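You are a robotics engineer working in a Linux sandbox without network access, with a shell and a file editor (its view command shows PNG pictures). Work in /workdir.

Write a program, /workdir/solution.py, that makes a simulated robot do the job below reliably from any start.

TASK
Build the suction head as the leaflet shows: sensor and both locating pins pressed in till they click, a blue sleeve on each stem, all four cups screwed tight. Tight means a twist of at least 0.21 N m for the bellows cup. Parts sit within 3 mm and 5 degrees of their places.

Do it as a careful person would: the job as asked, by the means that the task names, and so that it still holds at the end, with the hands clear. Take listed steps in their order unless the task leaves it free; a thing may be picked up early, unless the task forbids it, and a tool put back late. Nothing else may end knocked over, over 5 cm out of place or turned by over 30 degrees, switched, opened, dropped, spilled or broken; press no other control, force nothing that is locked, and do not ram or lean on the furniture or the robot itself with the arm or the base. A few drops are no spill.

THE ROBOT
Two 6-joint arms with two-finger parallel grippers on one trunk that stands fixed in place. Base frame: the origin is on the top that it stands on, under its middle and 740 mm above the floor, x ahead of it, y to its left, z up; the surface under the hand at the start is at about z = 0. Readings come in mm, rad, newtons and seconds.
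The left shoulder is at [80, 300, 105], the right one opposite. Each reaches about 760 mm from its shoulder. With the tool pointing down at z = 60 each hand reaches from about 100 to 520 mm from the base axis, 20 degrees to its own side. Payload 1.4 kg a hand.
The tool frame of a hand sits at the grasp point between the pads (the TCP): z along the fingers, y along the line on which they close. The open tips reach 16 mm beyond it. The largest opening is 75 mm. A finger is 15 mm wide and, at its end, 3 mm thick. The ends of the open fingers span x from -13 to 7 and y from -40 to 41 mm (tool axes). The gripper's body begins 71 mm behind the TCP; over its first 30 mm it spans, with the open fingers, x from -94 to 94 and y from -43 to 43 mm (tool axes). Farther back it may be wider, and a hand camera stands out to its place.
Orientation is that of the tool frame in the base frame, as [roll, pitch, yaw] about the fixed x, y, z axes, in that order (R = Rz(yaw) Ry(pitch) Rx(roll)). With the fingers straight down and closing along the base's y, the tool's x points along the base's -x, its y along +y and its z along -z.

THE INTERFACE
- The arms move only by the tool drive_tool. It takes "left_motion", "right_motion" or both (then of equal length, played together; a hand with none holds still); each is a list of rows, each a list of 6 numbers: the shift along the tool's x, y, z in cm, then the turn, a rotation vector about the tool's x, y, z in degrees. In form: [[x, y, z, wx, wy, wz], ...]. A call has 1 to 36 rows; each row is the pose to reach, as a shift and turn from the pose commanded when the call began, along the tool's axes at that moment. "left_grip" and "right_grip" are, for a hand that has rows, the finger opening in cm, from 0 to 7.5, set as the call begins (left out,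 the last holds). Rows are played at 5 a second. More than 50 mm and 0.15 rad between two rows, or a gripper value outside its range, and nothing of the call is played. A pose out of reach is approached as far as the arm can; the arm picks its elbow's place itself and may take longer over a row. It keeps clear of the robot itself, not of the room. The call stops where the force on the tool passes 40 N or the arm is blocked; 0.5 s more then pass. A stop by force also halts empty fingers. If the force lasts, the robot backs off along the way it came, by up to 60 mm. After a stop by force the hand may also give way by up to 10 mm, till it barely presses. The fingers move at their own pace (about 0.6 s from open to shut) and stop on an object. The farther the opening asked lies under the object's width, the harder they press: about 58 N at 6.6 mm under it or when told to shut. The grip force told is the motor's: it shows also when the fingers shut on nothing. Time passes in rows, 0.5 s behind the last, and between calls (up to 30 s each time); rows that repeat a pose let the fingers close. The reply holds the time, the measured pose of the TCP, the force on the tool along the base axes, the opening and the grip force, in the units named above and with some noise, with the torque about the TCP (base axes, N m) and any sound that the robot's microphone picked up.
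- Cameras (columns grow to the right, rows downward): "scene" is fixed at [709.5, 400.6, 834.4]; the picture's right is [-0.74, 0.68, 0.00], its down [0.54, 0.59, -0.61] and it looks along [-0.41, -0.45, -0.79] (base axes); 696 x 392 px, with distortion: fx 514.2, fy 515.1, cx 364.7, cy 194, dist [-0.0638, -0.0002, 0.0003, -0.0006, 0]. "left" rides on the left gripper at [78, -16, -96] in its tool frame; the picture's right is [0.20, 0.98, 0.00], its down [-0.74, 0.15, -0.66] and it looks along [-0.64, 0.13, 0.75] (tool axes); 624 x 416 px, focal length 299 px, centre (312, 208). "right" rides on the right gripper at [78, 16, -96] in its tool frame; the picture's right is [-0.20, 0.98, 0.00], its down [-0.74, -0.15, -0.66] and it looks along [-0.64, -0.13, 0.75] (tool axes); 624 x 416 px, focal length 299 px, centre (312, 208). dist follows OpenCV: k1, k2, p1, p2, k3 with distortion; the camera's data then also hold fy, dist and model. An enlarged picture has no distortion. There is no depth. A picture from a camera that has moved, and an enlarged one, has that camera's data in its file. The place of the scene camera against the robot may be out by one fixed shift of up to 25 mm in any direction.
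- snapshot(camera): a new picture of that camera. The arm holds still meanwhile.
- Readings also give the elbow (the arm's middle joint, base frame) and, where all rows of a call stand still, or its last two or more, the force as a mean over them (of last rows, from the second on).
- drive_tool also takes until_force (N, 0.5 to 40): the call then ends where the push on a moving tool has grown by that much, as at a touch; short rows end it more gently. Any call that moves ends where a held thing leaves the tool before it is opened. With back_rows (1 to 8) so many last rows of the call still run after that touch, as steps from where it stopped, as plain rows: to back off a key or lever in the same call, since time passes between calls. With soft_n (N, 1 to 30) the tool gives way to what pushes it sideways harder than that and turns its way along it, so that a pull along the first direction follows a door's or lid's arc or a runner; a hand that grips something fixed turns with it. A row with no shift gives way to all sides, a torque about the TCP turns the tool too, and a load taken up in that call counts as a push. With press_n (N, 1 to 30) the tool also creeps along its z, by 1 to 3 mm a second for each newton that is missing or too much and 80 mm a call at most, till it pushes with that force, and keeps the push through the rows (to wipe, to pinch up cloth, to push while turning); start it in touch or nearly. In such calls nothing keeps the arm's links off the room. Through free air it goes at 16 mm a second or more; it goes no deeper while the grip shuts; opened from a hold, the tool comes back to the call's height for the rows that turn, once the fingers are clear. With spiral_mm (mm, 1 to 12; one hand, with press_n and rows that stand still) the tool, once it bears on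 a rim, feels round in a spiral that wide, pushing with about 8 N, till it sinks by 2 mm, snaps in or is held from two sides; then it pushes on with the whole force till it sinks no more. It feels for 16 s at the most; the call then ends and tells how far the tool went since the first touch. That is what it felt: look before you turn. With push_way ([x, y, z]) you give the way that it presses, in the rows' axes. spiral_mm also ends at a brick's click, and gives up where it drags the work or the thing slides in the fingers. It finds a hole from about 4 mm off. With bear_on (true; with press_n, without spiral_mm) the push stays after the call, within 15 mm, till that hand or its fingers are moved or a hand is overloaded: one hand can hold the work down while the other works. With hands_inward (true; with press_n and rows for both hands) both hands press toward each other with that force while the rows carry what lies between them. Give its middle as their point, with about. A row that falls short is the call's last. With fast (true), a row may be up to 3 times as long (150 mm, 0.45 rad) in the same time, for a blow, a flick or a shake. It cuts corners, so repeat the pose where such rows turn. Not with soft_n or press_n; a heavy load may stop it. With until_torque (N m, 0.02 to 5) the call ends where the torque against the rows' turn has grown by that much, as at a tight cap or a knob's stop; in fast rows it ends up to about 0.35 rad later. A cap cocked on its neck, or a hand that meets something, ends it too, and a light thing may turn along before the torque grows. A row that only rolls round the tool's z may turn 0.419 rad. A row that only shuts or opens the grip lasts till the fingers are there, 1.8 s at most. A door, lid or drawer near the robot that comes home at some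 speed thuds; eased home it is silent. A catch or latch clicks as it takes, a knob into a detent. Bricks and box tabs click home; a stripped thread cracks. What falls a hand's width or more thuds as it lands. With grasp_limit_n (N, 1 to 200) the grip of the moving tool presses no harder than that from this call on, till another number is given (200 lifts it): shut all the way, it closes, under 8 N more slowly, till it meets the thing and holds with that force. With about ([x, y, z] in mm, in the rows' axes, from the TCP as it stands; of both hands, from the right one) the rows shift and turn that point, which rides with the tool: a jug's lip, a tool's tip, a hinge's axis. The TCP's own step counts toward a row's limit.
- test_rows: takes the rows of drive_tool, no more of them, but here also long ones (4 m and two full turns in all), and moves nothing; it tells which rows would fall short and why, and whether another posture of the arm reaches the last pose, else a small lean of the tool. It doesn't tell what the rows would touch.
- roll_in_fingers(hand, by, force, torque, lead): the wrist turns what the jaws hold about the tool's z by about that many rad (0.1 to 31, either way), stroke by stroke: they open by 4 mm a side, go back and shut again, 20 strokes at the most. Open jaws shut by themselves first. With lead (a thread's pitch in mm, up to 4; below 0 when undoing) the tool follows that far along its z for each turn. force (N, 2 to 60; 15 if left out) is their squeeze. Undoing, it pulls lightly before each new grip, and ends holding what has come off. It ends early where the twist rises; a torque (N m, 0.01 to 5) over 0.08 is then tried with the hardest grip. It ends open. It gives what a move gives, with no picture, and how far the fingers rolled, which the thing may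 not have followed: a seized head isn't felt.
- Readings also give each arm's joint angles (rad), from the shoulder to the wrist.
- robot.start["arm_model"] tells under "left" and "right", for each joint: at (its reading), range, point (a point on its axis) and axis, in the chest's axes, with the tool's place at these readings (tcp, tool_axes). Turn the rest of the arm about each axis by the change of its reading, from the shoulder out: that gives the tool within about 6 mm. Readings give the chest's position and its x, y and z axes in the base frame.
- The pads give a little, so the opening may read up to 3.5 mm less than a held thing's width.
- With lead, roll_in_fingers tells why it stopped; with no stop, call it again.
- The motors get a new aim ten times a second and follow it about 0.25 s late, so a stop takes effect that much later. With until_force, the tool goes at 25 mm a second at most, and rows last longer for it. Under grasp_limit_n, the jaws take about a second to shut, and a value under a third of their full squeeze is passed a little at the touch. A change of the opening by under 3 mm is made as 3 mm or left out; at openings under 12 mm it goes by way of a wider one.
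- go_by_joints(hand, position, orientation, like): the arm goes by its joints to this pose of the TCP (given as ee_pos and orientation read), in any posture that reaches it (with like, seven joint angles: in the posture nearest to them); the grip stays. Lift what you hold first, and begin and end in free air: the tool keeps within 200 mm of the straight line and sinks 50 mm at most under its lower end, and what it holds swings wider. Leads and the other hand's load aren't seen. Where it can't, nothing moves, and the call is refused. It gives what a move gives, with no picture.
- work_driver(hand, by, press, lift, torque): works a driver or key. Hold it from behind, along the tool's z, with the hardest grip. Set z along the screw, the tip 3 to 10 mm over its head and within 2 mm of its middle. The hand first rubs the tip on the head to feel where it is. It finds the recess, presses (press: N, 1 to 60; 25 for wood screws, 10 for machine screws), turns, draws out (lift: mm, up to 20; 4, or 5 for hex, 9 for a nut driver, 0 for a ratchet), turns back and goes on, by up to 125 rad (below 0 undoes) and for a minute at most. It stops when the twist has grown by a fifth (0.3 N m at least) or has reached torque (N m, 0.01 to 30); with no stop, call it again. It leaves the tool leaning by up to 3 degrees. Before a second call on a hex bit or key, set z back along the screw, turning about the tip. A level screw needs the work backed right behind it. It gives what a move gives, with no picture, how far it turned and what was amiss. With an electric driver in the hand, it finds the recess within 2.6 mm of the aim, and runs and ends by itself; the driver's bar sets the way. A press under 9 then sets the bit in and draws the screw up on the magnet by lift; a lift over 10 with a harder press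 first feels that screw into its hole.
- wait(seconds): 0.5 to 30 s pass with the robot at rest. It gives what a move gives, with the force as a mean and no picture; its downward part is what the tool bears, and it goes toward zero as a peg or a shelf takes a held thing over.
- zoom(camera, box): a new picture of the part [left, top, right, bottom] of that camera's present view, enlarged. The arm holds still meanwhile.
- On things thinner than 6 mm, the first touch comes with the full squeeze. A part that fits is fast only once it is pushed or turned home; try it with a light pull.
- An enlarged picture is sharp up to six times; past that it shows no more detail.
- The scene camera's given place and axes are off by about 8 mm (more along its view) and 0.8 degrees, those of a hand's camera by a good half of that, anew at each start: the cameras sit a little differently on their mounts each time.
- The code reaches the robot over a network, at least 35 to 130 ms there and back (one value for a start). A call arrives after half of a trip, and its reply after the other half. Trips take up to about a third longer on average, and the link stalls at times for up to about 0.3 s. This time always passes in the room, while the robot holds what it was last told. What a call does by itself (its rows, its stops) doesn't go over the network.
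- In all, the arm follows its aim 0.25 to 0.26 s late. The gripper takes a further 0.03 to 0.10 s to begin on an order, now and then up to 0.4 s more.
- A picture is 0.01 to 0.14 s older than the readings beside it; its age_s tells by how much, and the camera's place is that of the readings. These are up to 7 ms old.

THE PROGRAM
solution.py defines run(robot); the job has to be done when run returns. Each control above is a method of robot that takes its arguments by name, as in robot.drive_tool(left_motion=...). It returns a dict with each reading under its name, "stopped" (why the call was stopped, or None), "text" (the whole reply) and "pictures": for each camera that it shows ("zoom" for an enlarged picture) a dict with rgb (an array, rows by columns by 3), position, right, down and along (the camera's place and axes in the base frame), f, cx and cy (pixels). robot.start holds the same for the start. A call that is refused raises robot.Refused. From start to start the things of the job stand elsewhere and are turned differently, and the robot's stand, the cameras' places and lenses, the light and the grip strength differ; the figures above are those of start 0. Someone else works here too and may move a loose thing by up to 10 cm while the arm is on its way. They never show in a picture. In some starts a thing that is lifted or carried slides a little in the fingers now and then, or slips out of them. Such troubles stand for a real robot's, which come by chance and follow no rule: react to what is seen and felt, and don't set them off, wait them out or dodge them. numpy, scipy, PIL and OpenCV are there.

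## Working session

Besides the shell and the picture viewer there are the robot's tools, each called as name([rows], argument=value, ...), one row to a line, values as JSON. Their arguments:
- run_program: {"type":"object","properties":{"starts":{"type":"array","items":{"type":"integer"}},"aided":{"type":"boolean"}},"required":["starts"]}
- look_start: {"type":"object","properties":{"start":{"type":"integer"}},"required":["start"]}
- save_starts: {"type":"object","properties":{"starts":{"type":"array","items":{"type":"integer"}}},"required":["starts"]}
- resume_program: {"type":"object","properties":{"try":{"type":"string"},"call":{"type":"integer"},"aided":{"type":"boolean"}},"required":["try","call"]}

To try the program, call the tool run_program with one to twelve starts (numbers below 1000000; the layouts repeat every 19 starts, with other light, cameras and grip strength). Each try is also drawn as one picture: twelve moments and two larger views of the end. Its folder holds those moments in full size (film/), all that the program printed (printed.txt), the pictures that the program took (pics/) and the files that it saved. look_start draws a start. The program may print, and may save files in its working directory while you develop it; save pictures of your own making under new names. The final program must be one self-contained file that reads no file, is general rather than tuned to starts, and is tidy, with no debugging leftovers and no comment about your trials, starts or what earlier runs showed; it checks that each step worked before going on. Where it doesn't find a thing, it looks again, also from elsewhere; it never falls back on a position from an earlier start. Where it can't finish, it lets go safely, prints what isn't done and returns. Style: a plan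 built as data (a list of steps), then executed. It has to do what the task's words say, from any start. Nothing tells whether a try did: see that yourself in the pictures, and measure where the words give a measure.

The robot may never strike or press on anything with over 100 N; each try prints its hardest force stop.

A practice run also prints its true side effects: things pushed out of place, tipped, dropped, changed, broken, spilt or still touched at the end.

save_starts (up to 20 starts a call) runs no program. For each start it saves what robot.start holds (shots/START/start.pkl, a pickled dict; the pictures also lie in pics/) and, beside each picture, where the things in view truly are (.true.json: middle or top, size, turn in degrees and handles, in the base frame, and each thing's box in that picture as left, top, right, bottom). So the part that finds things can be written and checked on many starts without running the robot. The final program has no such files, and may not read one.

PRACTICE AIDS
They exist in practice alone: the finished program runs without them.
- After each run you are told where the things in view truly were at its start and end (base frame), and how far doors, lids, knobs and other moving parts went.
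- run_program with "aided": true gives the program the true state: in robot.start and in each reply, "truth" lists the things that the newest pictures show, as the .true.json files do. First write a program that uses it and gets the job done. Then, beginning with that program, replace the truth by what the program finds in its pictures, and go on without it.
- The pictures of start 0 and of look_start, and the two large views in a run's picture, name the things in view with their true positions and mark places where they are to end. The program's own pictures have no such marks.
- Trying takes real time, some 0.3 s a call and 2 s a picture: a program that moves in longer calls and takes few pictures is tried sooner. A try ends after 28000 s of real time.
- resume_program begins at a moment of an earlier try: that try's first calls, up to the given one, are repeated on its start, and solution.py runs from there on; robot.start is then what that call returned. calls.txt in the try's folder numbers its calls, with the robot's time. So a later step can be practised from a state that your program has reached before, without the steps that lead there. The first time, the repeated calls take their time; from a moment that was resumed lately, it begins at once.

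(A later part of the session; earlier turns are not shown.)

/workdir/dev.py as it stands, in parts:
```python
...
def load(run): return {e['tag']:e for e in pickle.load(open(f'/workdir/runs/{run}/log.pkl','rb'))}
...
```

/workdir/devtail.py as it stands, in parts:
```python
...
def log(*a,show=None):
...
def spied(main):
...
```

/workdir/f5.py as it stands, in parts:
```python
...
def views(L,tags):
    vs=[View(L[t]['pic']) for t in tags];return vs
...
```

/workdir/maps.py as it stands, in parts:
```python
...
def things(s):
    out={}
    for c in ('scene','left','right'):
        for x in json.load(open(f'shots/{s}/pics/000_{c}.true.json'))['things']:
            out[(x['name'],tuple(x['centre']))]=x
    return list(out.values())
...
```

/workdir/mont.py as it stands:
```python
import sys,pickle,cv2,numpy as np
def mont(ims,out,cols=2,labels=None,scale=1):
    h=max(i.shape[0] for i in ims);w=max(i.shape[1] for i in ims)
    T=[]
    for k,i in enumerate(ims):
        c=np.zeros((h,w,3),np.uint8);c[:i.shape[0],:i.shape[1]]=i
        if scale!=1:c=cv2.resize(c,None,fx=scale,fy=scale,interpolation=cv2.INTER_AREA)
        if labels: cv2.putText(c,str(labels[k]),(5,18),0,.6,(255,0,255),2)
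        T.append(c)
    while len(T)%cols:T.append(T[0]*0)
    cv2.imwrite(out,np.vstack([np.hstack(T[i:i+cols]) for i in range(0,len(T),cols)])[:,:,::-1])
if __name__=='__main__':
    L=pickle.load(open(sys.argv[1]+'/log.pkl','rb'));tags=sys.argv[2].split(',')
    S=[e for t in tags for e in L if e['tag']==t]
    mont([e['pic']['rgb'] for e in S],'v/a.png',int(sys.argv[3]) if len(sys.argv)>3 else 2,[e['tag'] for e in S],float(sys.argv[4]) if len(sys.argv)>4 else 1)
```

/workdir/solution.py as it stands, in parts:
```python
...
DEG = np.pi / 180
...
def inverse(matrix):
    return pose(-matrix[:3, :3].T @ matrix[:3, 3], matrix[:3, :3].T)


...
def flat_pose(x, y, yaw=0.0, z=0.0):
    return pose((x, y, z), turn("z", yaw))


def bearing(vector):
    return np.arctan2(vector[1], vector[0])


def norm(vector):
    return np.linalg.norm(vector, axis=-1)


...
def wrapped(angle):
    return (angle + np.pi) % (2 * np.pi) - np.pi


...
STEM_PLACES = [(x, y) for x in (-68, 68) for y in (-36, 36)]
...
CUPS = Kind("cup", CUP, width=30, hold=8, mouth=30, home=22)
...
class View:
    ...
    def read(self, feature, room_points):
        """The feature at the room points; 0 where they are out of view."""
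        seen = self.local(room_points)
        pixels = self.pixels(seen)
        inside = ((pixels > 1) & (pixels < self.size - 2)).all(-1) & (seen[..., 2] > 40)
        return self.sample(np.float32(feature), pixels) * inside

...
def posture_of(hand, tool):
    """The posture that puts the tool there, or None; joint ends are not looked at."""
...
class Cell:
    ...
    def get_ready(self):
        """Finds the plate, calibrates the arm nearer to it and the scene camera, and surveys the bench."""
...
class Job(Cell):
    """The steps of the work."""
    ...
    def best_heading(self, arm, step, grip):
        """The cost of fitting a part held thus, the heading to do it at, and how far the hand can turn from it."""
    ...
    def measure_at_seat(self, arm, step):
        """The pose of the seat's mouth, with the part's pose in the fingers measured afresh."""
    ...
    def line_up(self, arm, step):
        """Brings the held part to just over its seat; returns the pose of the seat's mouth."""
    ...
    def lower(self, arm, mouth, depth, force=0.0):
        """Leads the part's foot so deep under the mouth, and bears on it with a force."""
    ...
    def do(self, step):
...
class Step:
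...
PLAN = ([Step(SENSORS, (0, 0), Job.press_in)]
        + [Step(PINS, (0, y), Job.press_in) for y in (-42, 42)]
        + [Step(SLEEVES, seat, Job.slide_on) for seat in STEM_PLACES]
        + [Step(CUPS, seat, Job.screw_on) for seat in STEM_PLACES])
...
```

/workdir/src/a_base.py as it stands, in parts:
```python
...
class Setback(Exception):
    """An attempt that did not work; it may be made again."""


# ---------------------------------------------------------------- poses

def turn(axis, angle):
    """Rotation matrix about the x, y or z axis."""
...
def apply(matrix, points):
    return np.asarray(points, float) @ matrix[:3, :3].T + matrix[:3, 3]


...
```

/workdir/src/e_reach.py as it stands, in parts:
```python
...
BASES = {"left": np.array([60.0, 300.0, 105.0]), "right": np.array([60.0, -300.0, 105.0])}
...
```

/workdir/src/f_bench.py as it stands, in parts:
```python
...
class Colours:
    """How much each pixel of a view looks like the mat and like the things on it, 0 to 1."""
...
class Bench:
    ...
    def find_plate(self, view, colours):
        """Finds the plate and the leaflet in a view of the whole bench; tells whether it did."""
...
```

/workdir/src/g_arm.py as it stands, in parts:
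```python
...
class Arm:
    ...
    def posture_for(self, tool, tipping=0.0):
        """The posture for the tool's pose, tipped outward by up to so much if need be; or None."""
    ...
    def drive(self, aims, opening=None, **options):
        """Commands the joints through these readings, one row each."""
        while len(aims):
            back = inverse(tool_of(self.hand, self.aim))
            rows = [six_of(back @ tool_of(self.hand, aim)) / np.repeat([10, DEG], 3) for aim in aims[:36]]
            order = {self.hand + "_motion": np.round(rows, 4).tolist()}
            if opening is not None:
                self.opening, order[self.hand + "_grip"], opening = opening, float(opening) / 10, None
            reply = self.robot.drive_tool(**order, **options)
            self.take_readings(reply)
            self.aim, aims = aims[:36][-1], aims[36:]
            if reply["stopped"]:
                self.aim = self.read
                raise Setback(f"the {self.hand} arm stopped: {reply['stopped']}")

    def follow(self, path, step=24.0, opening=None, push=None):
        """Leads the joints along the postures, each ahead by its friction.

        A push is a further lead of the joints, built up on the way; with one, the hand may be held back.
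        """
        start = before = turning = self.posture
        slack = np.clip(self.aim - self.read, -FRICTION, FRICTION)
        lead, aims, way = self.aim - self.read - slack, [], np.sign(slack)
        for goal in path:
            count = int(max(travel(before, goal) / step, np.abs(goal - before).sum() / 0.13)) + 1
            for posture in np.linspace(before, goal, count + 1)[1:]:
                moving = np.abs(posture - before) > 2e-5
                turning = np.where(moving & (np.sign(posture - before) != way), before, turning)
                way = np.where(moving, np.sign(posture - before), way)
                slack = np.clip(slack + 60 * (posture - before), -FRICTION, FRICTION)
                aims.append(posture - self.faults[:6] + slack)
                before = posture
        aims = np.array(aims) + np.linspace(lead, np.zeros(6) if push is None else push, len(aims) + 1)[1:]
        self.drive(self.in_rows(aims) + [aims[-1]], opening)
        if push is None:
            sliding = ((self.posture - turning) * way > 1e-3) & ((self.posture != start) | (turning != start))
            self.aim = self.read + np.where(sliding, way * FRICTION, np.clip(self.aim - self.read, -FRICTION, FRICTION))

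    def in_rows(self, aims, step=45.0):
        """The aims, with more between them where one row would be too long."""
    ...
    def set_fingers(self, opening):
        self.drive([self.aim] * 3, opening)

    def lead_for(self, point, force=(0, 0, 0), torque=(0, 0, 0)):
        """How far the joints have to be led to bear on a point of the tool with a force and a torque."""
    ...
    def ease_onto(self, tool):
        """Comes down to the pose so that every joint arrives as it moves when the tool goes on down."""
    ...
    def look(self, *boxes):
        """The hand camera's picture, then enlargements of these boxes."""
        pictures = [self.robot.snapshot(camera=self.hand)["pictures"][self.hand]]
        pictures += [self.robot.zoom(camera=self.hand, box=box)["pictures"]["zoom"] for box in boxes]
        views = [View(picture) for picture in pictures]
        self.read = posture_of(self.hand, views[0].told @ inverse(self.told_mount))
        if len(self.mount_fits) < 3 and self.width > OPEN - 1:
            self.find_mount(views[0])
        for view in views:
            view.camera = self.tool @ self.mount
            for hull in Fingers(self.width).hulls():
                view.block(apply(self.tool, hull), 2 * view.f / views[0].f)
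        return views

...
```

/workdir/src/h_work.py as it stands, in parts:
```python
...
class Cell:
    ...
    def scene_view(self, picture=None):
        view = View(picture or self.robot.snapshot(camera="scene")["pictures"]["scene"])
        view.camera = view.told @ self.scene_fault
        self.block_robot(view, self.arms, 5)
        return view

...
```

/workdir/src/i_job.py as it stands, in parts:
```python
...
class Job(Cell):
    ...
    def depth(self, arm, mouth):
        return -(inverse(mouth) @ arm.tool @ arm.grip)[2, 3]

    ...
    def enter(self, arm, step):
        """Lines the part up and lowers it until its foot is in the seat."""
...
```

```bash
cd /workdir && python - <<'E'
import re
p='src/g_arm.py';s=open(p).read()
s=s.replace("""        self.read = posture_of(self.hand, views[0].told @ inverse(self.told_mount))
""","")
s=s.replace("""            order = {self.hand + "_motion": np.round(rows, 4).tolist()}""","""            rows = list(itertools.takewhile(lambda row: norm(row[3:]) < 160, rows))
            order = {self.hand + "_motion": np.round(rows, 4).tolist()}""")
s=s.replace("self.aim, aims = aims[:36][-1], aims[36:]","self.aim, aims = aims[len(rows) - 1], aims[len(rows):]")
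open(p,'w').write(s)
E
cat > x1.py <<'E'
def screw_exp(self, arm, step):
    mouth = self.line_up(arm, step)
    _, heading, span = self.best_heading(arm, step, arm.grip)
    self.lower(arm, mouth, 3.0, force=2.0)
    h0 = heading - bearing(mouth[:, 0]); tight = 0
    for stroke in range(14):
        a = 0
        while a < span - 1e-3:
            a = min(span, a + (3 if tight else 12 if foot_z(arm, mouth) < -6.5 else 40) * DEG)
            foot = inverse(mouth) @ arm.tool @ arm.grip
            yaw = bearing(foot[:, 0]); to = yaw + wrapped(h0 - a - yaw)
            path = [arm.posture_for(mouth @ flat_pose(0, 0, b, foot[2, 3]) @ inverse(arm.grip)) for b in np.linspace(yaw, to, 5)[1:]]
            arm.follow(path, step=24, push=arm.lead_for(arm.grip[:3, 3], -mouth[:3, 2] * 2))
            foot = inverse(mouth) @ arm.tool @ arm.grip
            log('  turn', stroke, round(a / DEG), foot[:3, 3], foot[:2, 2] / DEG, wrapped(bearing(foot[:, 0]) - to) / DEG, arm.force, arm.torque, arm.heard)
            if abs(arm.torque[2]) > 0.16: tight += 1
            if tight > 14 or 'crack' in arm.heard: return
        z = foot[2, 3]
        arm.follow([arm.posture])
        arm.set_fingers(39)
        arm.follow([arm.posture_for(mouth @ flat_pose(0, 0, h0 - a, z) @ inverse(arm.grip)) for a in np.linspace(span, 0, 12)[1:]])
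        arm.ease_onto(mouth @ flat_pose(0, 0, h0, z) @ inverse(arm.grip))
        arm.set_fingers(0)
        self.measure_at_seat(arm, step)
        log('  regrip', (inverse(mouth) @ arm.tool @ arm.grip)[:3, 3], arm.width)
def foot_z(arm, mouth): return (inverse(mouth) @ arm.tool @ arm.grip)[2, 3]
def run(robot):
    job = Job(robot); job.get_ready()
    log('plate', job.bench.plate[:3, 3])
    for step in [PLAN[1], PLAN[3], Step(CUPS, STEM_PLACES[0], screw_exp)]: job.do(step)
run=spied(run)
QUIET[0]=True
E
cat > build.py <<'E'
import glob,sys
src=''.join(open(f).read() for f in sorted(glob.glob('/workdir/src/*.py')))
if sys.argv[1:]==['final']: src=''.join(l for l in src.splitlines(True) if '#DEV' not in l)
else: src+=open('/workdir/devtail.py').read()+''.join(open(f).read() for f in sys.argv[1:])
open('/workdir/solution.py','w').write(src)
E
python build.py x1.py
```

```text
(no output)
```

run_program(starts=[1])

```text
start 1: the program ran to its end; ended at 364 s after 216 calls; force stops 0; side effects: none; picture: runs/011_start1/film.png
truly, at the start (base frame, mm): spacer sleeve middle [245.0, -185.0, 11.0], turned -81.0 degrees; spacer sleeve middle [172.0, -136.0, 11.0], turned -111.0 degrees; spacer sleeve middle [320.0, -530.0, 11.0], turned -102.0 degrees; spacer sleeve middle [255.0, -426.0, 11.0], turned -53.0 degrees; bellows cup middle [366.0, -139.0, 19.0], turned 153.0 degrees; bellows cup middle [379.0, 14.0, 19.0], turned 179.0 degrees; bellows cup middle [177.0, -436.0, 19.0], turned -159.0 degrees; bellows cup middle [211.0, -547.0, 19.0], turned 164.0 degrees; locating pin middle [418.0, -363.0, 37.0], turned 162.0 degrees; locating pin middle [384.0, -468.0, 37.0], turned 162.0 degrees; part sensor middle [401.0, -416.0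, 36.0], turned 162.0 degrees; pin holder middle [401.0, -416.0, 10.0], turned -108.0 degrees
truly, at the end (base frame, mm): spacer sleeve middle [245.0, -185.0, 11.0], turned -81.0 degrees; spacer sleeve middle [172.0, -136.0, 11.0], turned -111.0 degrees; spacer sleeve middle [281.0, -222.0, 69.0], turned -77.0 degrees; spacer sleeve middle [255.0, -426.0, 11.0], turned -53.0 degrees; bellows cup middle [282.0, -222.0, 98.0], turned -157.0 degrees; bellows cup middle [379.0, 14.0, 19.0], turned 179.0 degrees; bellows cup middle [177.0, -436.0, 19.0], turned -159.0 degrees; bellows cup middle [211.0, -547.0, 19.0], turned 164.0 degrees; locating pin middle [276.0, -290.0, 75.0], turned -169.0 degrees; pin holder middle [401.0, -416.0, 10.0], turned -108.0 degrees; leaflet middle [582.0, -183.0, 133.0], turned -94.0 degrees
scene [-6.65 -8.16  4.42] [-0.33 -0.96 -1.16] 0.96
plate [ 328.92 -286.02   58.  ]
locating pin (0, -42) right [ 395.93 -462.33    8.  ] lean -0.00 heading -25.79 True
sleeve (-68, -36) right [ 331.92 -529.02    0.  ] lean -0.00 heading -40.10 True
cup (-68, -36) right [ 370.92 -130.02    0.  ] lean -0.00 heading 28.67 True
cpu 15 calls 216
```

```bash
cd /workdir && grep -v -e 'holder' -e ' grip ' runs/011_start1/log.txt | cut -c1-150 | sed -n '8,200p' | grep -v '  plate'
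```

```text
[19] locating pin (0, -42) right [ 395.93 -462.33    8.  ] lean -0.00 heading -25.79 True
[22]   part locating pin [ 396.34 -463.1     8.2 ] [ 0.   -0.01  0.45] 0.83 123 #7
[28]   part locating pin [ 396.39 -462.75    8.65] [-0.07 -0.02  0.02] 0.72 107 #9
[32]   part locating pin [ 396.43 -463.18    8.6 ] [ 0.08 -0.14 -0.24] 0.73 108 #11
[33]   closed 16.80 [ 2.7 -0.7 -0.1]
[37]   foot [ 0.28  1.62 30.25] [-0.18 -0.03]
[39]   landed [0.59 0.71 3.64]
[41]   foot [0.71 0.66 3.9 ] [-0.1 -0. ]
[43]   landed [-0.28 -0.22  3.7 ]
[45]   foot [-0.2  -0.24  3.55] [0.16 0.12]
[46]   lowered 5.00 1.00 [ 0.09  0.45 -3.62] [ 0.05 -0.11] [1.  0.4 2.6] 
[47]   lowered 12 2 [ 0.2   0.84 -7.19] [ 0.06 -0.23] [ 2.  -0.6  6.5] 
[48]   lowered 12 6 [ 0.2   0.89 -8.28] [ 0.06 -0.29] [ 0.9 -0.2 10.1] 
[49]   lowered 12 10 [  0.31   0.99 -12.66] [ 0.06 -0.4 ] [ 0.7  0.1 11.5] : snap
[52] sleeve (-68, -36) right [ 331.92 -529.02    0.  ] lean -0.00 heading -40.10 True
[55]   part sleeve [ 331.92 -529.02    0.  ] [-0.48  0.65  1.06] 0.82 182 #18
[61]   part sleeve [ 331.44 -528.37    1.06] [0.87 1.77 0.35] 0.84 186 #19
[65]   part sleeve [ 332.31 -526.6     1.41] [ 0.18  0.15 -0.1 ] 0.85 188 #20
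[69]   part sleeve [ 332.5  -526.44    1.31] [-0.34 -1.02 -0.14] 0.86 192 #21
[70]   closed 19.30 [ 0.4 -0.9 -0.3]
[75]   foot [ 0.68  2.18 27.38] [ 0.4  -2.68]
[77]   landed [ 1.06 -0.27  4.54]
[79]   foot [ 0.41 -0.05  4.44] [ 0.04 -0.33]
[80]   lowered 5.00 1.00 [-0.61 -0.91 -6.99] [ 0.15 -0.09] [ 0.5 -0.3  0.4] 
[81]   lowered 27 0.00 [ -0.9   -1.16 -28.81] [ 0.04 -0.04] [ 1.1 -0.2  0.3] 
[82]   lowered 30 1.00 [ -1.19  -0.63 -30.5 ] [ 0.04 -0.09] [ 2.  -1.2  4.6] 
[85] cup (-68, -36) right [ 370.92 -130.02    0.  ] lean -0.00 heading 28.67 True
[88]   part cup [ 370.92 -130.02    0.  ] [ 4.25 -3.67  2.65] 0.72 285 #26
[94]   part cup [ 375.17 -133.69    2.65] [-0.61  0.28 -0.45] 0.68 286 #27
[95]   closed 30.20 [ 0.6  0.7 -0.2]
[99]   foot [-0.28 -1.63 27.71] [0.81 1.15]
[101]   landed [ 0.17 -0.16  3.26]
[103]   foot [ 0.8  -0.04  3.24] [-0.54 -0.1 ]
[105]   landed [0.56 0.47 3.33]
[107]   foot [-0.5   0.05  3.24] [ 0.09 -0.12]
[108]   lowered 3.00 2.00 [-0.72 -0.29 -3.82] [-0.16  0.32] [ 0.5 -0.2  2.8] 
[109]   turn 0 40 [ 0.32 -0.72 -3.63] [0.18 0.13] 0.51 [ 0.  -0.6  0.1] [-0.01  0.35 -0.01] 
[110]   turn 0 80 [ 0.11 -0.48 -3.87] [-0.1   0.54] 0.05 [-1.6 -1.5 -0.7] [-0.01 -0.13  0.07] 
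[111]   turn 0 120 [-0.19 -0.44 -4.41] [-0.01 -0.12] 0.04 [1.5 1.8 2.1] [-0.38  0.12  0.04] 
[112]   turn 0 144 [-0.3  -0.52 -4.34] [-0.23 -0.22] -0.08 [2.6 1.2 1.7] [-0.22  0.28  0.07] 
[120]   regrip [ 0.14  0.26 -4.02] 28.60
[121]   turn 1 40 [ 0.26 -0.22 -4.25] [-0.01  0.58] 0.31 [-1.  -1.7  1.9] [ 0.16  0.12 -0.03] 
[122]   turn 1 80 [-0.03 -0.31 -4.49] [0.18 0.55] 0.39 [-0.8 -0.1  2.3] [0.06 0.02 0.08] 
[123]   turn 1 120 [ 0.11 -0.52 -4.8 ] [0.08 0.51] 0.06 [1.4 0.3 3.7] [0.01 0.   0.03] 
[124]   turn 1 144 [-0.24 -0.34 -5.23] [-0.04  0.29] 0.29 [-0.1  0.1  2.1] [ 0.19 -0.17  0.05] 
[132]   regrip [ 0.01  0.44 -4.63] 29.40
[133]   turn 2 40 [ 0.29 -0.58 -4.68] [-0.27  0.63] 0.82 [-1.  -0.5  1.5] [-0.03 -0.08  0.09] 
[134]   turn 2 80 [-0.41  0.14 -4.88] [-0.06  0.5 ] 0.58 [ 0.5 -0.3  1.7] [ 0.03 -0.05  0.02] 
[135]   turn 2 120 [ 0.16 -0.2  -5.13] [0.13 0.07] 0.88 [ 1.7 -0.5  2.4] [ 0.16 -0.1   0.  ] 
[136]   turn 2 144 [ 0.11  0.32 -5.73] [-0.   -0.21] 0.48 [-0.2 -0.5  1.5] [ 0.11 -0.02  0.02] 
[144]   regrip [-0.58 -0.05 -5.14] 30.00
[145]   turn 3 40 [ 0.35 -0.92 -4.96] [-0.15  0.62] -0.38 [-2.1 -1.2  0.1] [-0.14 -0.25  0.04] 
[146]   turn 3 80 [-0.01 -0.91 -5.11] [-0.03  0.64] -0.32 [-2.1 -1.   0.4] [-0.07 -0.26  0.05] 
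[147]   turn 3 120 [-0.03 -1.08 -5.39] [0.01 0.31] -0.11 [ 2.9 -0.7  0.7] [0.11 0.11 0.06] 
[148]   turn 3 144 [ 0.21 -0.31 -5.75] [0.11 0.11] -0.44 [3.1 2.7 0.9] [-0.28  0.12  0.01] 
[156]   regrip [-0.74  0.22 -5.4 ] 30.50
[157]   turn 4 40 [ 0.36 -0.75 -5.46] [0.05 0.17] -0.19 [-0.5 -0.7 -0.5] [-0.01  0.23  0.02] 
[158]   turn 4 80 [ 0.26 -0.93 -5.62] [0.09 0.15] -0.60 [-3.1 -0.7 -1.4] [-0.22 -0.3  -0.03] 
[159]   turn 4 120 [ 0.03 -0.95 -6.11] [-0.1   0.08] -0.49 [1.7 1.9 1.9] [-0.27  0.03  0.06] 
[160]   turn 4 144 [ 0.08 -0.22 -6.27] [-0.17  0.04] -0.35 [1.3 2.1 2.1] [-0.29  0.04  0.04] 
[168]   regrip [-0.85 -0.02 -5.82] 30.50
[169]   turn 5 40 [ 0.37 -0.88 -6.11] [-0.49  0.71] 0.70 [ 0.5 -0.7  0.9] [0.03 0.16 0.06] 
[170]   turn 5 80 [-0.34 -1.33 -6.06] [-0.15  0.85] 0.34 [-0.7 -1.4  1.1] [0.13 0.2  0.03] 
[171]   turn 5 120 [-0.03 -1.49 -6.33] [-0.08  0.15] 0.09 [1.3 0.  1.9] [-0.02  0.1   0.06] 
[172]   turn 5 144 [-0.19 -0.79 -6.88] [-0.2   0.07] 0.12 [2.6 1.  4.1] [-0.14  0.16  0.06] 
[180]   regrip [-0.5  -0.05 -6.36] 29.40
[181]   turn 6 40 [ 0.69 -0.8  -6.43] [-0.13  1.02] 0.95 [ 1.1 -0.5  1.4] [0.11 0.39 0.04] 
[182]   turn 6 80 [-0.12 -1.75 -6.35] [0.23 1.19] 0.41 [-0.4  0.1  1.9] [0.12 0.15 0.04] 
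[183]   turn 6 120 [-0.1  -2.05 -6.56] [0.47 1.06] 0.60 [ 0.2 -1.6  0.9] [ 0.45 -0.2   0.02] 
[184]   turn 6 132 [-0.54 -1.29 -7.  ] [0.47 0.67] 0.55 [ 0.5 -1.6  1.7] [ 0.43 -0.13  0.04] 
[185]   turn 6 144 [-0.2  -1.32 -7.35] [0.46 0.63] 0.96 [-1.  -0.8  1. ] [ 0.12 -0.19  0.01] 
[193]   regrip [-0.25 -0.02 -6.96] 29.10
[194]   turn 7 12 [ 0.77 -0.18 -6.66] [-0.41  1.12] 1.47 [3.4 0.9 4.4] [-0.32  1.3  -0.01] 
[195]   turn 7 24 [ 0.12 -0.56 -6.85] [-0.44  1.32] 1.54 [ 2.6 -0.2  2.7] [0.   0.99 0.02] 
[196]   turn 7 36 [-0.52 -1.07 -6.71] [0.06 1.53] 1.58 [ 3.6 -0.2  4.5] [0.1  1.2  0.04] 
[197]   turn 7 48 [-0.63 -0.98 -6.85] [0.85 1.31] 1.82 [ 3.6 -1.2  5.3] [0.37 1.15 0.01] 
[198]   turn 7 60 [-1.02 -1.03 -6.4 ] [1.33 1.4 ] 1.44 [ 3.5 -3.4  4.4] [0.63 1.1  0.01] 
[199]   turn 7 100 [-0.9  -1.05 -6.36] [1.81 1.35] 3.62 [ 0.7 -6.   1.2] [1.09 0.19 0.4 ] 
[200]   turn 7 103 [-0.48 -0.85 -6.32] [1.69 1.15] 4.36 [ 0.5 -4.5  2.3] [0.99 0.23 0.54] 
[201]   turn 7 106 [ 0.14 -1.02 -6.09] [1.68 1.16] 4.68 [-1.  -3.9  1. ] [0.96 0.19 0.55] 
[202]   turn 7 109 [ 0.26 -0.93 -6.16] [1.6  1.18] 5.30 [-0.6 -3.4  1.7] [0.98 0.25 0.69] 
[203]   turn 7 112 [ 0.25 -1.16 -6.2 ] [1.57 1.04] 5.91 [ 2.9 -3.1  4.5] [0.99 0.31 0.72] 
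[204]   turn 7 115 [ 0.34 -0.95 -6.08] [1.5  0.62] 6.53 [ 4.  -2.4  4. ] [0.83 0.38 0.94] 
[205]   turn 7 118 [ 0.92 -1.03 -6.02] [1.43 0.6 ] 6.57 [ 1.5 -2.4  1.7] [0.7  0.1  0.92] 
[206]   turn 7 121 [ 1.01 -0.83 -6.04] [1.2  0.37] 6.98 [ 2.2 -1.6  1.8] [0.64 0.11 0.93] 
[207]   turn 7 124 [ 0.64 -0.26 -6.04] [ 1.31 -0.12] 6.30 [ 1.  -0.4  2.7] [0.37 0.02 0.92] 
[208]   turn 7 127 [ 0.51  0.03 -6.17] [ 1.3  -0.17] 7.24 [2.2 0.3 3.1] [0.28 0.08 1.11] 
[209]   turn 7 130 [ 0.41 -0.37 -6.17] [ 1.04 -0.22] 6.38 [ 1.  -0.5  2. ] [0.3  0.01 0.94] 
[210]   turn 7 133 [ 0.49 -1.08 -6.3 ] [ 1.1  -0.01] 5.79 [ 0.7 -0.6  1.6] [0.29 0.04 0.81] 
[211]   turn 7 136 [ 0.38 -1.7  -6.23] [0.82 0.12] 5.22 [ 1.5 -0.9  3.1] [0.28 0.01 0.76] 
[212]   turn 7 139 [ 0.07 -1.93 -6.3 ] [0.94 0.08] 5.24 [0.7 0.4 0.8] [0.09 0.05 0.79] 
[213]   turn 7 142 [ 0.03 -2.23 -6.08] [ 0.95 -0.06] 6.00 [0.3 1.7 1.4] [ 0.06 -0.04  0.89] 
```

```bash
cd /workdir && python - <<'E'
p='src/g_arm.py';s=open(p).read()
s=s.replace("""                self.aim = self.read
                raise Setback(f"the {self.hand} arm stopped: {reply['stopped']}")""","""                self.aim = self.read + self.lead_for((0, 0, 0), -self.force, -self.torque)
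                raise Stop(f"the {self.hand} arm stopped: {reply['stopped']}")""")
s=s.replace("def follow(self, path, step=24.0, opening=None, push=None):","def follow(self, path, step=24.0, opening=None, push=None, **options):")
s=s.replace("self.drive(self.in_rows(aims) + [aims[-1]], opening)","self.drive(self.in_rows(aims) + [aims[-1]], opening, **options)")
open(p,'w').write(s)
p='src/a_base.py';s=open(p).read()
s=s.replace('''    """An attempt that did not work; it may be made again."""
''','''    """An attempt that did not work; it may be made again."""


class Stop(Setback):
    """A move that ended before its last row."""
''')
open(p,'w').write(s)
E
cat > x1.py <<'E'
def cupyaw(self, arm, mouth):
    r = self.robot.snapshot(camera=arm.hand)
    c = [t for t in r['truth']['things'] if t['name']=='bellows cup' and t['centre'][2] > 70] if isinstance(r['truth'], dict) else [t for t in r['truth'] if t['name']=='bellows cup' and t['centre'][2] > 70]
    c.sort(key=lambda t: norm(np.array(t['centre'])-mouth[:3,3]))
    return (c[0]['yaw'], c[0]['centre'][2]) if c else None
def screw_exp(self, arm, step):
    mouth = self.enter(arm, step)
    _, heading, span = self.best_heading(arm, step, arm.grip)
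    h0 = heading - bearing(mouth[:, 0]); z = -self.depth(arm, mouth)
    def at(a, z): return arm.posture_for(mouth @ flat_pose(0, 0, h0 - a, z) @ inverse(arm.grip))
    def ang(): return wrapped(h0 - bearing((inverse(mouth) @ arm.tool @ arm.grip)[:, 0]) - 1) + 1
    def rep(*a):
        foot = inverse(mouth) @ arm.tool @ arm.grip
        log('  turn', *a, round(ang() / DEG, 1), foot[:3, 3], foot[:2, 2] / DEG, arm.force, arm.torque, arm.heard, arm.width, cupyaw(self, arm, mouth))
    rep('start')
    for stroke in range(14):
        try:
            arm.follow([at(a, z - a / 5) for a in np.linspace(0, span, 19)[1:]], push=arm.lead_for(arm.grip[:3, 3], -mouth[:3, 2] * 2), until_torque=0.25)
            rep(stroke)
        except Stop as e:
            rep(stroke, str(e))
            a = ang()
            for k in range(12):
                a += 4 * DEG
                if a > span + .3: break
                arm.follow([at(a, z - a / 5)], push=np.zeros(6)); rep('step', round(a / DEG))
                if k in (3, 11):
                    arm.follow([arm.posture]); rep('relax')
                    arm.set_fingers(39); rep('open'); arm.set_fingers(0); rep('shut'); a = ang()
            else: return
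        z -= span / 5
        arm.follow([arm.posture])
        arm.set_fingers(39)
        arm.follow([at(a, z) for a in np.linspace(span, 0, 12)[1:]])
        arm.set_fingers(0)
        rep('regrip')
def run(robot):
    job = Job(robot); job.get_ready()
    log('plate', job.bench.plate[:3, 3])
    for step in [PLAN[3], Step(CUPS, STEM_PLACES[0], screw_exp)]: job.do(step)
run=spied(run)
QUIET[0]=True
E
python build.py x1.py; head -c 700 shots/1/pics/000_right.true.json
```

```text
{"time_s": 0.0, "things": [{"name": "spacer sleeve", "centre": [245.0, -185.0, 11.0], "size": [21.0, 21.0, 22.0], "yaw": -81.0, "tilt": 0, "foot_top_z": [0.0, 22.0]}, {"name": "spacer sleeve", "centre": [172.0, -136.0, 11.0], "size": [21.0, 21.0, 22.0], "yaw": -111.0, "tilt": 0, "foot_top_z": [0.0, 22.0]}, {"name": "spacer sleeve", "centre": [320.0, -530.0, 11.0], "size": [21.0, 21.0, 22.0], "yaw": -102.0, "tilt": 0, "foot_top_z": [0.0, 22.0], "box": [360, 221, 383, 250]}, {"name": "spacer sleeve", "centre": [255.0, -426.0, 11.0], "size": [21.0, 21.0, 22.0], "yaw": -53.0, "tilt": 0, "foot_top_z": [0.0, 22.0], "box": [471, 150, 509, 186]}, {"name": "bellows cup", "centre": [366.0, -139.0, 19.
```

run_program(starts=[1], aided=true)

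```text
start 1: the program ran to its end; ended at 311 s after 204 calls; force stops 0; side effects: none; picture: runs/012_start1/film.png
truly, at the start (base frame, mm): spacer sleeve middle [245.0, -185.0, 11.0], turned -81.0 degrees; spacer sleeve middle [172.0, -136.0, 11.0], turned -111.0 degrees; spacer sleeve middle [320.0, -530.0, 11.0], turned -102.0 degrees; spacer sleeve middle [255.0, -426.0, 11.0], turned -53.0 degrees; bellows cup middle [366.0, -139.0, 19.0], turned 153.0 degrees; bellows cup middle [379.0, 14.0, 19.0], turned 179.0 degrees; bellows cup middle [177.0, -436.0, 19.0], turned -159.0 degrees; bellows cup middle [211.0, -547.0, 19.0], turned 164.0 degrees; locating pin middle [418.0, -363.0, 37.0], turned 162.0 degrees; locating pin middle [384.0, -468.0, 37.0], turned 162.0 degrees; part sensor middle [401.0, -416.0, 36.0], turned 162.0 degrees; pin holder middle [401.0, -416.0, 10.0], turned -108.0 degrees
truly, at the end (base frame, mm): spacer sleeve middle [245.0, -185.0, 11.0], turned -81.0 degrees; spacer sleeve middle [172.0, -136.0, 11.0], turned -111.0 degrees; spacer sleeve middle [282.0, -222.0, 69.0], turned -68.0 degrees; spacer sleeve middle [255.0, -426.0, 11.0], turned -53.0 degrees; bellows cup middle [282.0, -222.0, 98.0], turned -166.0 degrees; bellows cup middle [379.0, 14.0, 19.0], turned 179.0 degrees; bellows cup middle [177.0, -436.0, 19.0], turned -159.0 degrees; bellows cup middle [211.0, -547.0, 19.0], turned 164.0 degrees; locating pin middle [418.0, -363.0, 37.0], turned 162.0 degrees; locating pin middle [384.0, -468.0, 37.0], turned 162.0 degrees; pin holder middle [401.0, -416.0, 10.0], turned -108.0 degrees; leaflet middle [582.0, -183.0, 133.0], turned -94.0 degrees
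scene [-5.95 -8.08  4.41] [-0.33 -0.99 -1.2 ] 0.96
plate [ 328.76 -285.97   58.  ]
sleeve (-68, -36) right [ 334.76 -528.97    0.  ] lean -0.00 heading -39.81 True
cup (-68, -36) right [ 370.76 -129.97    0.  ] lean -0.00 heading 28.68 True
cpu 12 calls 204
```

```bash
cd /workdir && grep -e ' turn ' -e lowered runs/012_start1/log.txt | cut -c1-250 | tail -52; python - <<'E'
import pickle
st,rec=pickle.load(open('/workdir/runs/012_start1/rec.pkl','rb'))
for n,k,o in rec:
    if o.get('stopped'): print(o['text'][:900]);break
E
```

```text
[65]   lowered 5.00 1.00 [-0.21 -0.06 -6.49] [0.07 0.  ] [-0.1 -0.4  0. ] 
[66]   lowered 27 0.00 [ -1.34  -0.28 -28.45] [0.1  0.58] [-0.2 -0.8  0.4] 
[67]   lowered 30 1.00 [ -1.44  -0.04 -30.3 ] [-0.25  0.68] [-1.1 -1.5  3. ] 
[106]   lowered 5.00 1.00 [ 1.42 -0.17 -3.86] [-0.18 -0.04] [-0.3 -0.3  3.3] 
[107]   turn start 0.10 [ 1.42 -0.17 -3.86] [-0.18 -0.04] [-0.3 -0.3  3.3] [ 0.19 -0.13  0.02]  30.20 (-129.0, 102.0)
[110]   turn 0 144.20 [ 0.51 -0.39 -4.48] [0.23 0.24] [2.6 1.3 1.3] [-0.22  0.31  0.05]  30.00 (86.0, 102.0)
[115]   turn regrip 0.20 [ 1.04 -0.34 -2.13] [ 0.08 -0.08] [ 0.3 -0.4 -0.6] [-0.02 -0.01  0.  ]  28.60 (85.0, 102.0)
[118]   turn 1 143.60 [ 0.6  -0.19 -2.98] [0.29 0.15] [ 0.8 -0.8  3.6] [ 0.15 -0.23  0.05]  28.60 (-58.0, 101.0)
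[123]   turn regrip -0.20 [-0.04 -0.81 -5.16] [-0.09  0.05] [-0.3  1.3 -0.5] [-0.04 -0.05 -0.03]  29.10 (-57.0, 101.0)
[126]   turn 2 143.60 [ 1.46  0.94 -5.73] [0.2  0.42] [ 1.3 -1.9  0.8] [ 0.29 -0.21  0.06]  28.60 (163.0, 101.0)
[131]   turn regrip 0.20 [ 0.89 -0.56 -4.78] [-0.1   0.29] [0.7 0.7 0.4] [ 0.04 -0.08  0.02]  30.00 (163.0, 101.0)
[134]   turn 3 143.70 [ 0.82 -0.23 -5.75] [0.3  0.65] [ 1.8 -0.9  1.9] [ 0.18 -0.16  0.03]  29.70 (22.0, 100.0)
[139]   turn regrip 0.20 [ 0.21 -0.79 -5.64] [0.1  0.06] [-0.2 -0.1 -0.2] [ 0.06 -0.17 -0.03]  30.50 (23.0, 100.0)
[142]   turn 4 143.50 [ 0.49  0.03 -6.41] [0.36 0.45] [ 2.3 -1.1  2.1] [ 0.26 -0.04  0.04]  30.50 (-120.0, 100.0)
[147]   turn regrip -0.30 [ 0.9  -0.17 -7.37] [-0.1   0.39] [1.2 0.8 1. ] [-0.05  0.14 -0.05]  30.80 (-120.0, 100.0)
[150]   turn 5 143.70 [ 0.53 -0.44 -8.13] [0.59 0.08] [ 2.6 -0.9  0.2] [0.02 0.12 0.08]  30.80 (96.0, 99.0)
[155]   turn regrip -0.50 [-0.07 -0.82 -6.94] [0.03 0.19] [ 1.1 -0.2  0.2] [-0.01  0.28  0.03]  30.20 (96.0, 99.0)
[158]   turn 6 143.60 [ 0.93  0.55 -7.67] [0.22 0.06] [ 1.3 -0.8  1.8] [ 0.13 -0.33  0.05]  30.00 (-49.0, 99.0)
[163]   turn regrip 0.10 [ 0.23 -0.58 -7.34] [0.04 0.03] [1. 1. 1.] [ 0.01  0.1  -0.01]  28.60 (-49.0, 99.0)
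[165]   turn 7 the right arm stopped: stopped in row 23 (right hand): the torque grew by the amount asked; the commanded pose is now the measured one 88.40 [ 0.49  0.43 -7.42] [0.26 0.35] [-1.   0.2 -0.2] [-0.26  0.09 -0.04]  28.60 (-138.0, 98.0)
[167]   turn step 92 90.40 [ 1.47 -0.75 -7.36] [-0.18  0.38] [ 3.7 -0.6  2.5] [0.41 0.18 0.23]  28.60 (-140.0, 98.0)
[169]   turn step 96 93.70 [ 1.64 -0.65 -7.39] [-0.1   0.49] [ 1.9 -1.1  1.8] [ 0.42 -0.17  0.39]  28.60 (-143.0, 98.0)
[171]   turn step 100 97.00 [ 1.79 -0.6  -7.37] [-0.04  0.12] [1.5 0.8 0.3] [0.06 0.07 0.47]  28.60 (-146.0, 98.0)
[173]   turn step 104 100.40 [ 1.79 -0.47 -7.4 ] [-0.12  0.1 ] [ 2.1 -0.8  1.5] [ 0.31 -0.02  0.57]  28.60 (-149.0, 98.0)
[175]   turn relax 100.40 [ 1.91 -0.58 -7.41] [-0.18  0.09] [0.5 0.7 0.3] [-0.01 -0.07  0.1 ]  28.60 (-149.0, 98.0)
[177]   turn open 100.60 [ 4.73 -7.72 -6.33] [-0.71  1.65] [ 0.7  0.5 -0.5] [-0.01  0.    0.02]  38.60 (-149.0, 98.0)
[179]   turn shut 100.60 [ 2.86 -8.68 -7.38] [-0.22  1.88] [1.5 1.  0.7] [0.12 0.   0.1 ]  28.80 (-149.0, 98.0)
[181]   turn step 105 101.20 [ 2.77 -8.43 -7.26] [-0.28  1.78] [-2.3 -0.2 -3. ] [ 0.21 -0.11  0.5 ]  28.80 (-150.0, 98.0)
[183]   turn step 109 103.90 [ 2.36 -8.56 -7.31] [-0.32  1.88] [-1.3 -0.5 -4.2] [ 0.33 -0.15  0.72]  28.80 (-152.0, 98.0)
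[185]   turn step 113 107.40 [ 1.83 -8.57 -7.61] [-0.36  1.73] [4.4 3.3 1.8] [-0.29  0.26  0.9 ]  28.80 (-156.0, 98.0)
[187]   turn step 117 110.70 [ 1.3  -8.69 -7.61] [-0.32  1.58] [1.6 2.7 1.4] [-0.21  0.13  0.91]  28.80 (-159.0, 98.0)
[189]   turn step 121 114.20 [ 1.17 -8.69 -7.49] [-0.24  1.44] [1.7 3.  1.9] [-0.13  0.14  0.97]  28.80 (-162.0, 98.0)
[191]   turn step 125 117.30 [ 0.87 -8.57 -7.51] [-0.29  1.49] [-0.6  1.9 -0.2] [ 0.23 -0.25  1.09]  28.80 (-165.0, 98.0)
[193]   turn step 129 120.60 [ 0.02 -9.03 -7.6 ] [-0.16  1.52] [0.5 0.3 0.6] [ 0.2  -0.32  1.17]  29.10 (-166.0, 98.0)
[195]   turn step 133 125.30 [-0.42 -9.13 -7.78] [-0.09  0.92] [-0.3  2.4  1.4] [-0.04 -0.05  1.12]  29.70 (-166.0, 98.0)
[197]   turn relax 125.00 [-0.63 -9.68 -7.7 ] [-0.07  1.02] [2.5 0.3 0.4] [0.08 0.05 0.23]  29.70 (-167.0, 98.0)
[199]   turn open 125.80 [  2.   -12.5   -7.12] [-1.02  1.68] [1.2 0.4 0.4] [ 0.01 -0.04 -0.01]  38.90 (-167.0, 98.0)
[201]   turn shut 125.90 [ -1.18 -11.6   -7.13] [-0.    1.47] [1.8 2.1 0.1] [-0.04  0.    0.16]  30.00 (-167.0, 98.0)
t: 284.4
left_ee_pos: [307.8, 295.3, 162.5]
left_orientation: [-3.129, 0.189, 3.14]
left_contact_force: [0.6, -0.3, -0.9]
left_wrist_torque: [0.02, 0.02, 0.02]
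left_width: 75.0
left_grip_force: 0.0
left_joint angles: [0.01, -0.087, 0.0, 1.744, 1.297, 1.56, 0.009]
left_elbow: [56.9, 299.8, 368.0]
right_ee_pos: [286.4, -226.4, 100.7]
right_orientation: [-3.124, -0.071, -2.794]
right_contact_force: [-1.0, 0.2, -0.2]
right_wrist_torque: [-0.26, 0.09, -0.04]
right_width: 28.6
right_grip_force: 60.4
right_joint angles: [0.33, 0.108, 0.0, 1.824, 1.283, 1.588, -0.017]
right_elbow: [105.9, -284.2, 366.9]
right joints allow a turn about the tool's z of: [2.094, -2.094]
chest position: [-0.0, -0.0, 104.9]
chest axes: [[1.0, 0.0, 0.0], [0.0, 1.0, 0.0], [0.0, 0.0, 1.0]]
stopped in row 23 (right hand): the torque grew by the amount asked; the commanded pose is now the measured one
```

```bash
cd /workdir
python - <<'E'
import pickle,types
exec(open('/workdir/dev.py').read())
from maps import things
for s in range(19):
    d=pickle.load(open(f'shots/{s}/start.pkl','rb'));J=Job(types.SimpleNamespace(start=d));B=J.bench
    v=J.scene_view(d['pictures']['scene']);ok=B.find_plate(v,Colours(v));I=inverse(B.plate)
    P=apply(I,[t['centre'] for t in things(s)+things(s+19) if t['name']!='leaflet'])
    print(s,ok,B.plate[:2,3].round(),'L',apply(I,BASES['left'])[:2].round(),'R',apply(I,BASES['right'])[:2].round(),'X',P[:,0].min().round(),P[:,0].max().round(),'Y',P[:,1].min().round(),P[:,1].max().round(),'leaf',(I@B.leaflet)[:2,3].round())
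E
```

```text
0 True [351. -84.] L [ 281. -391.] R [297. 208.] X -274.0 260.0 Y -182.0 75.0 leaf [-73. 282.]
1 True [ 306. -297.] L [-597. -246.] R [   3. -246.] X -311.0 250.0 Y -134.0 112.0 leaf [-104.  276.]
2 True [ 357. -216.] L [-575.  155.] R [-151. -269.] X -313.0 284.0 Y -136.0 97.0 leaf [-51. 243.]
3 True [300.  63.] L [   2. -337.] R [426.  87.] X -284.0 318.0 Y -204.0 99.0 leaf [-181.  215.]
4 True [300. 114.] L [-186. -240.] R [ 414. -240.] X -177.0 333.0 Y -195.0 130.0 leaf [-116.  252.]
5 True [ 354. -189.] L [-554.  138.] R [-129. -286.] X -293.0 309.0 Y -195.0 109.0 leaf [  3. 269.]
6 True [ 360. -174.] L [-547.  123.] R [-123. -301.] X -276.0 292.0 Y -134.0 95.0 leaf [-59. 263.]
7 True [ 351. -219.] L [-568.  176.] R [-155. -259.] X -311.0 280.0 Y -135.0 88.0 leaf [-33. 250.]
8 True [ 351. -168.] L [-533.  139.] R [-120. -296.] X -233.0 310.0 Y -182.0 91.0 leaf [ 10. 280.]
9 True [ 363. -168.] L [-545.  117.] R [-121. -308.] X -291.0 310.0 Y -123.0 58.0 leaf [ 71. 274.]
10 True [ 360. -210.] L [-573.  148.] R [-148. -276.] X -296.0 295.0 Y -147.0 103.0 leaf [-20. 286.]
11 True [ 360. -213.] L [-575.  151.] R [-151. -274.] X -318.0 257.0 Y -169.0 88.0 leaf [ 57. 238.]
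12 True [ 363. -222.] L [-522. -303.] R [  78. -303.] X -234.0 349.0 Y -215.0 109.0 leaf [-100.  228.]
13 True [ 357. -204.] L [-566.  146.] R [-142. -278.] X -250.0 315.0 Y -160.0 120.0 leaf [-65. 184.]
14 True [ 369. -201.] L [-569.  151.] R [-156. -285.] X -283.0 231.0 Y -220.0 112.0 leaf [ -4. 283.]
15 True [ 345. -186.] L [-545.  142.] R [-121. -282.] X -168.0 332.0 Y -151.0 117.0 leaf [-48. 280.]
16 True [ 345. -198.] L [-554.  151.] R [-129. -274.] X -279.0 342.0 Y -164.0 69.0 leaf [-48. 201.]
17 True [ 348. -249.] L [-556. -274.] R [  43. -289.] X -277.0 306.0 Y -178.0 149.0 leaf [-166.  224.]
18 True [342. 219.] L [ -81. -282.] R [ 519. -282.] X -271.0 193.0 Y -199.0 103.0 leaf [-76. 276.]
```

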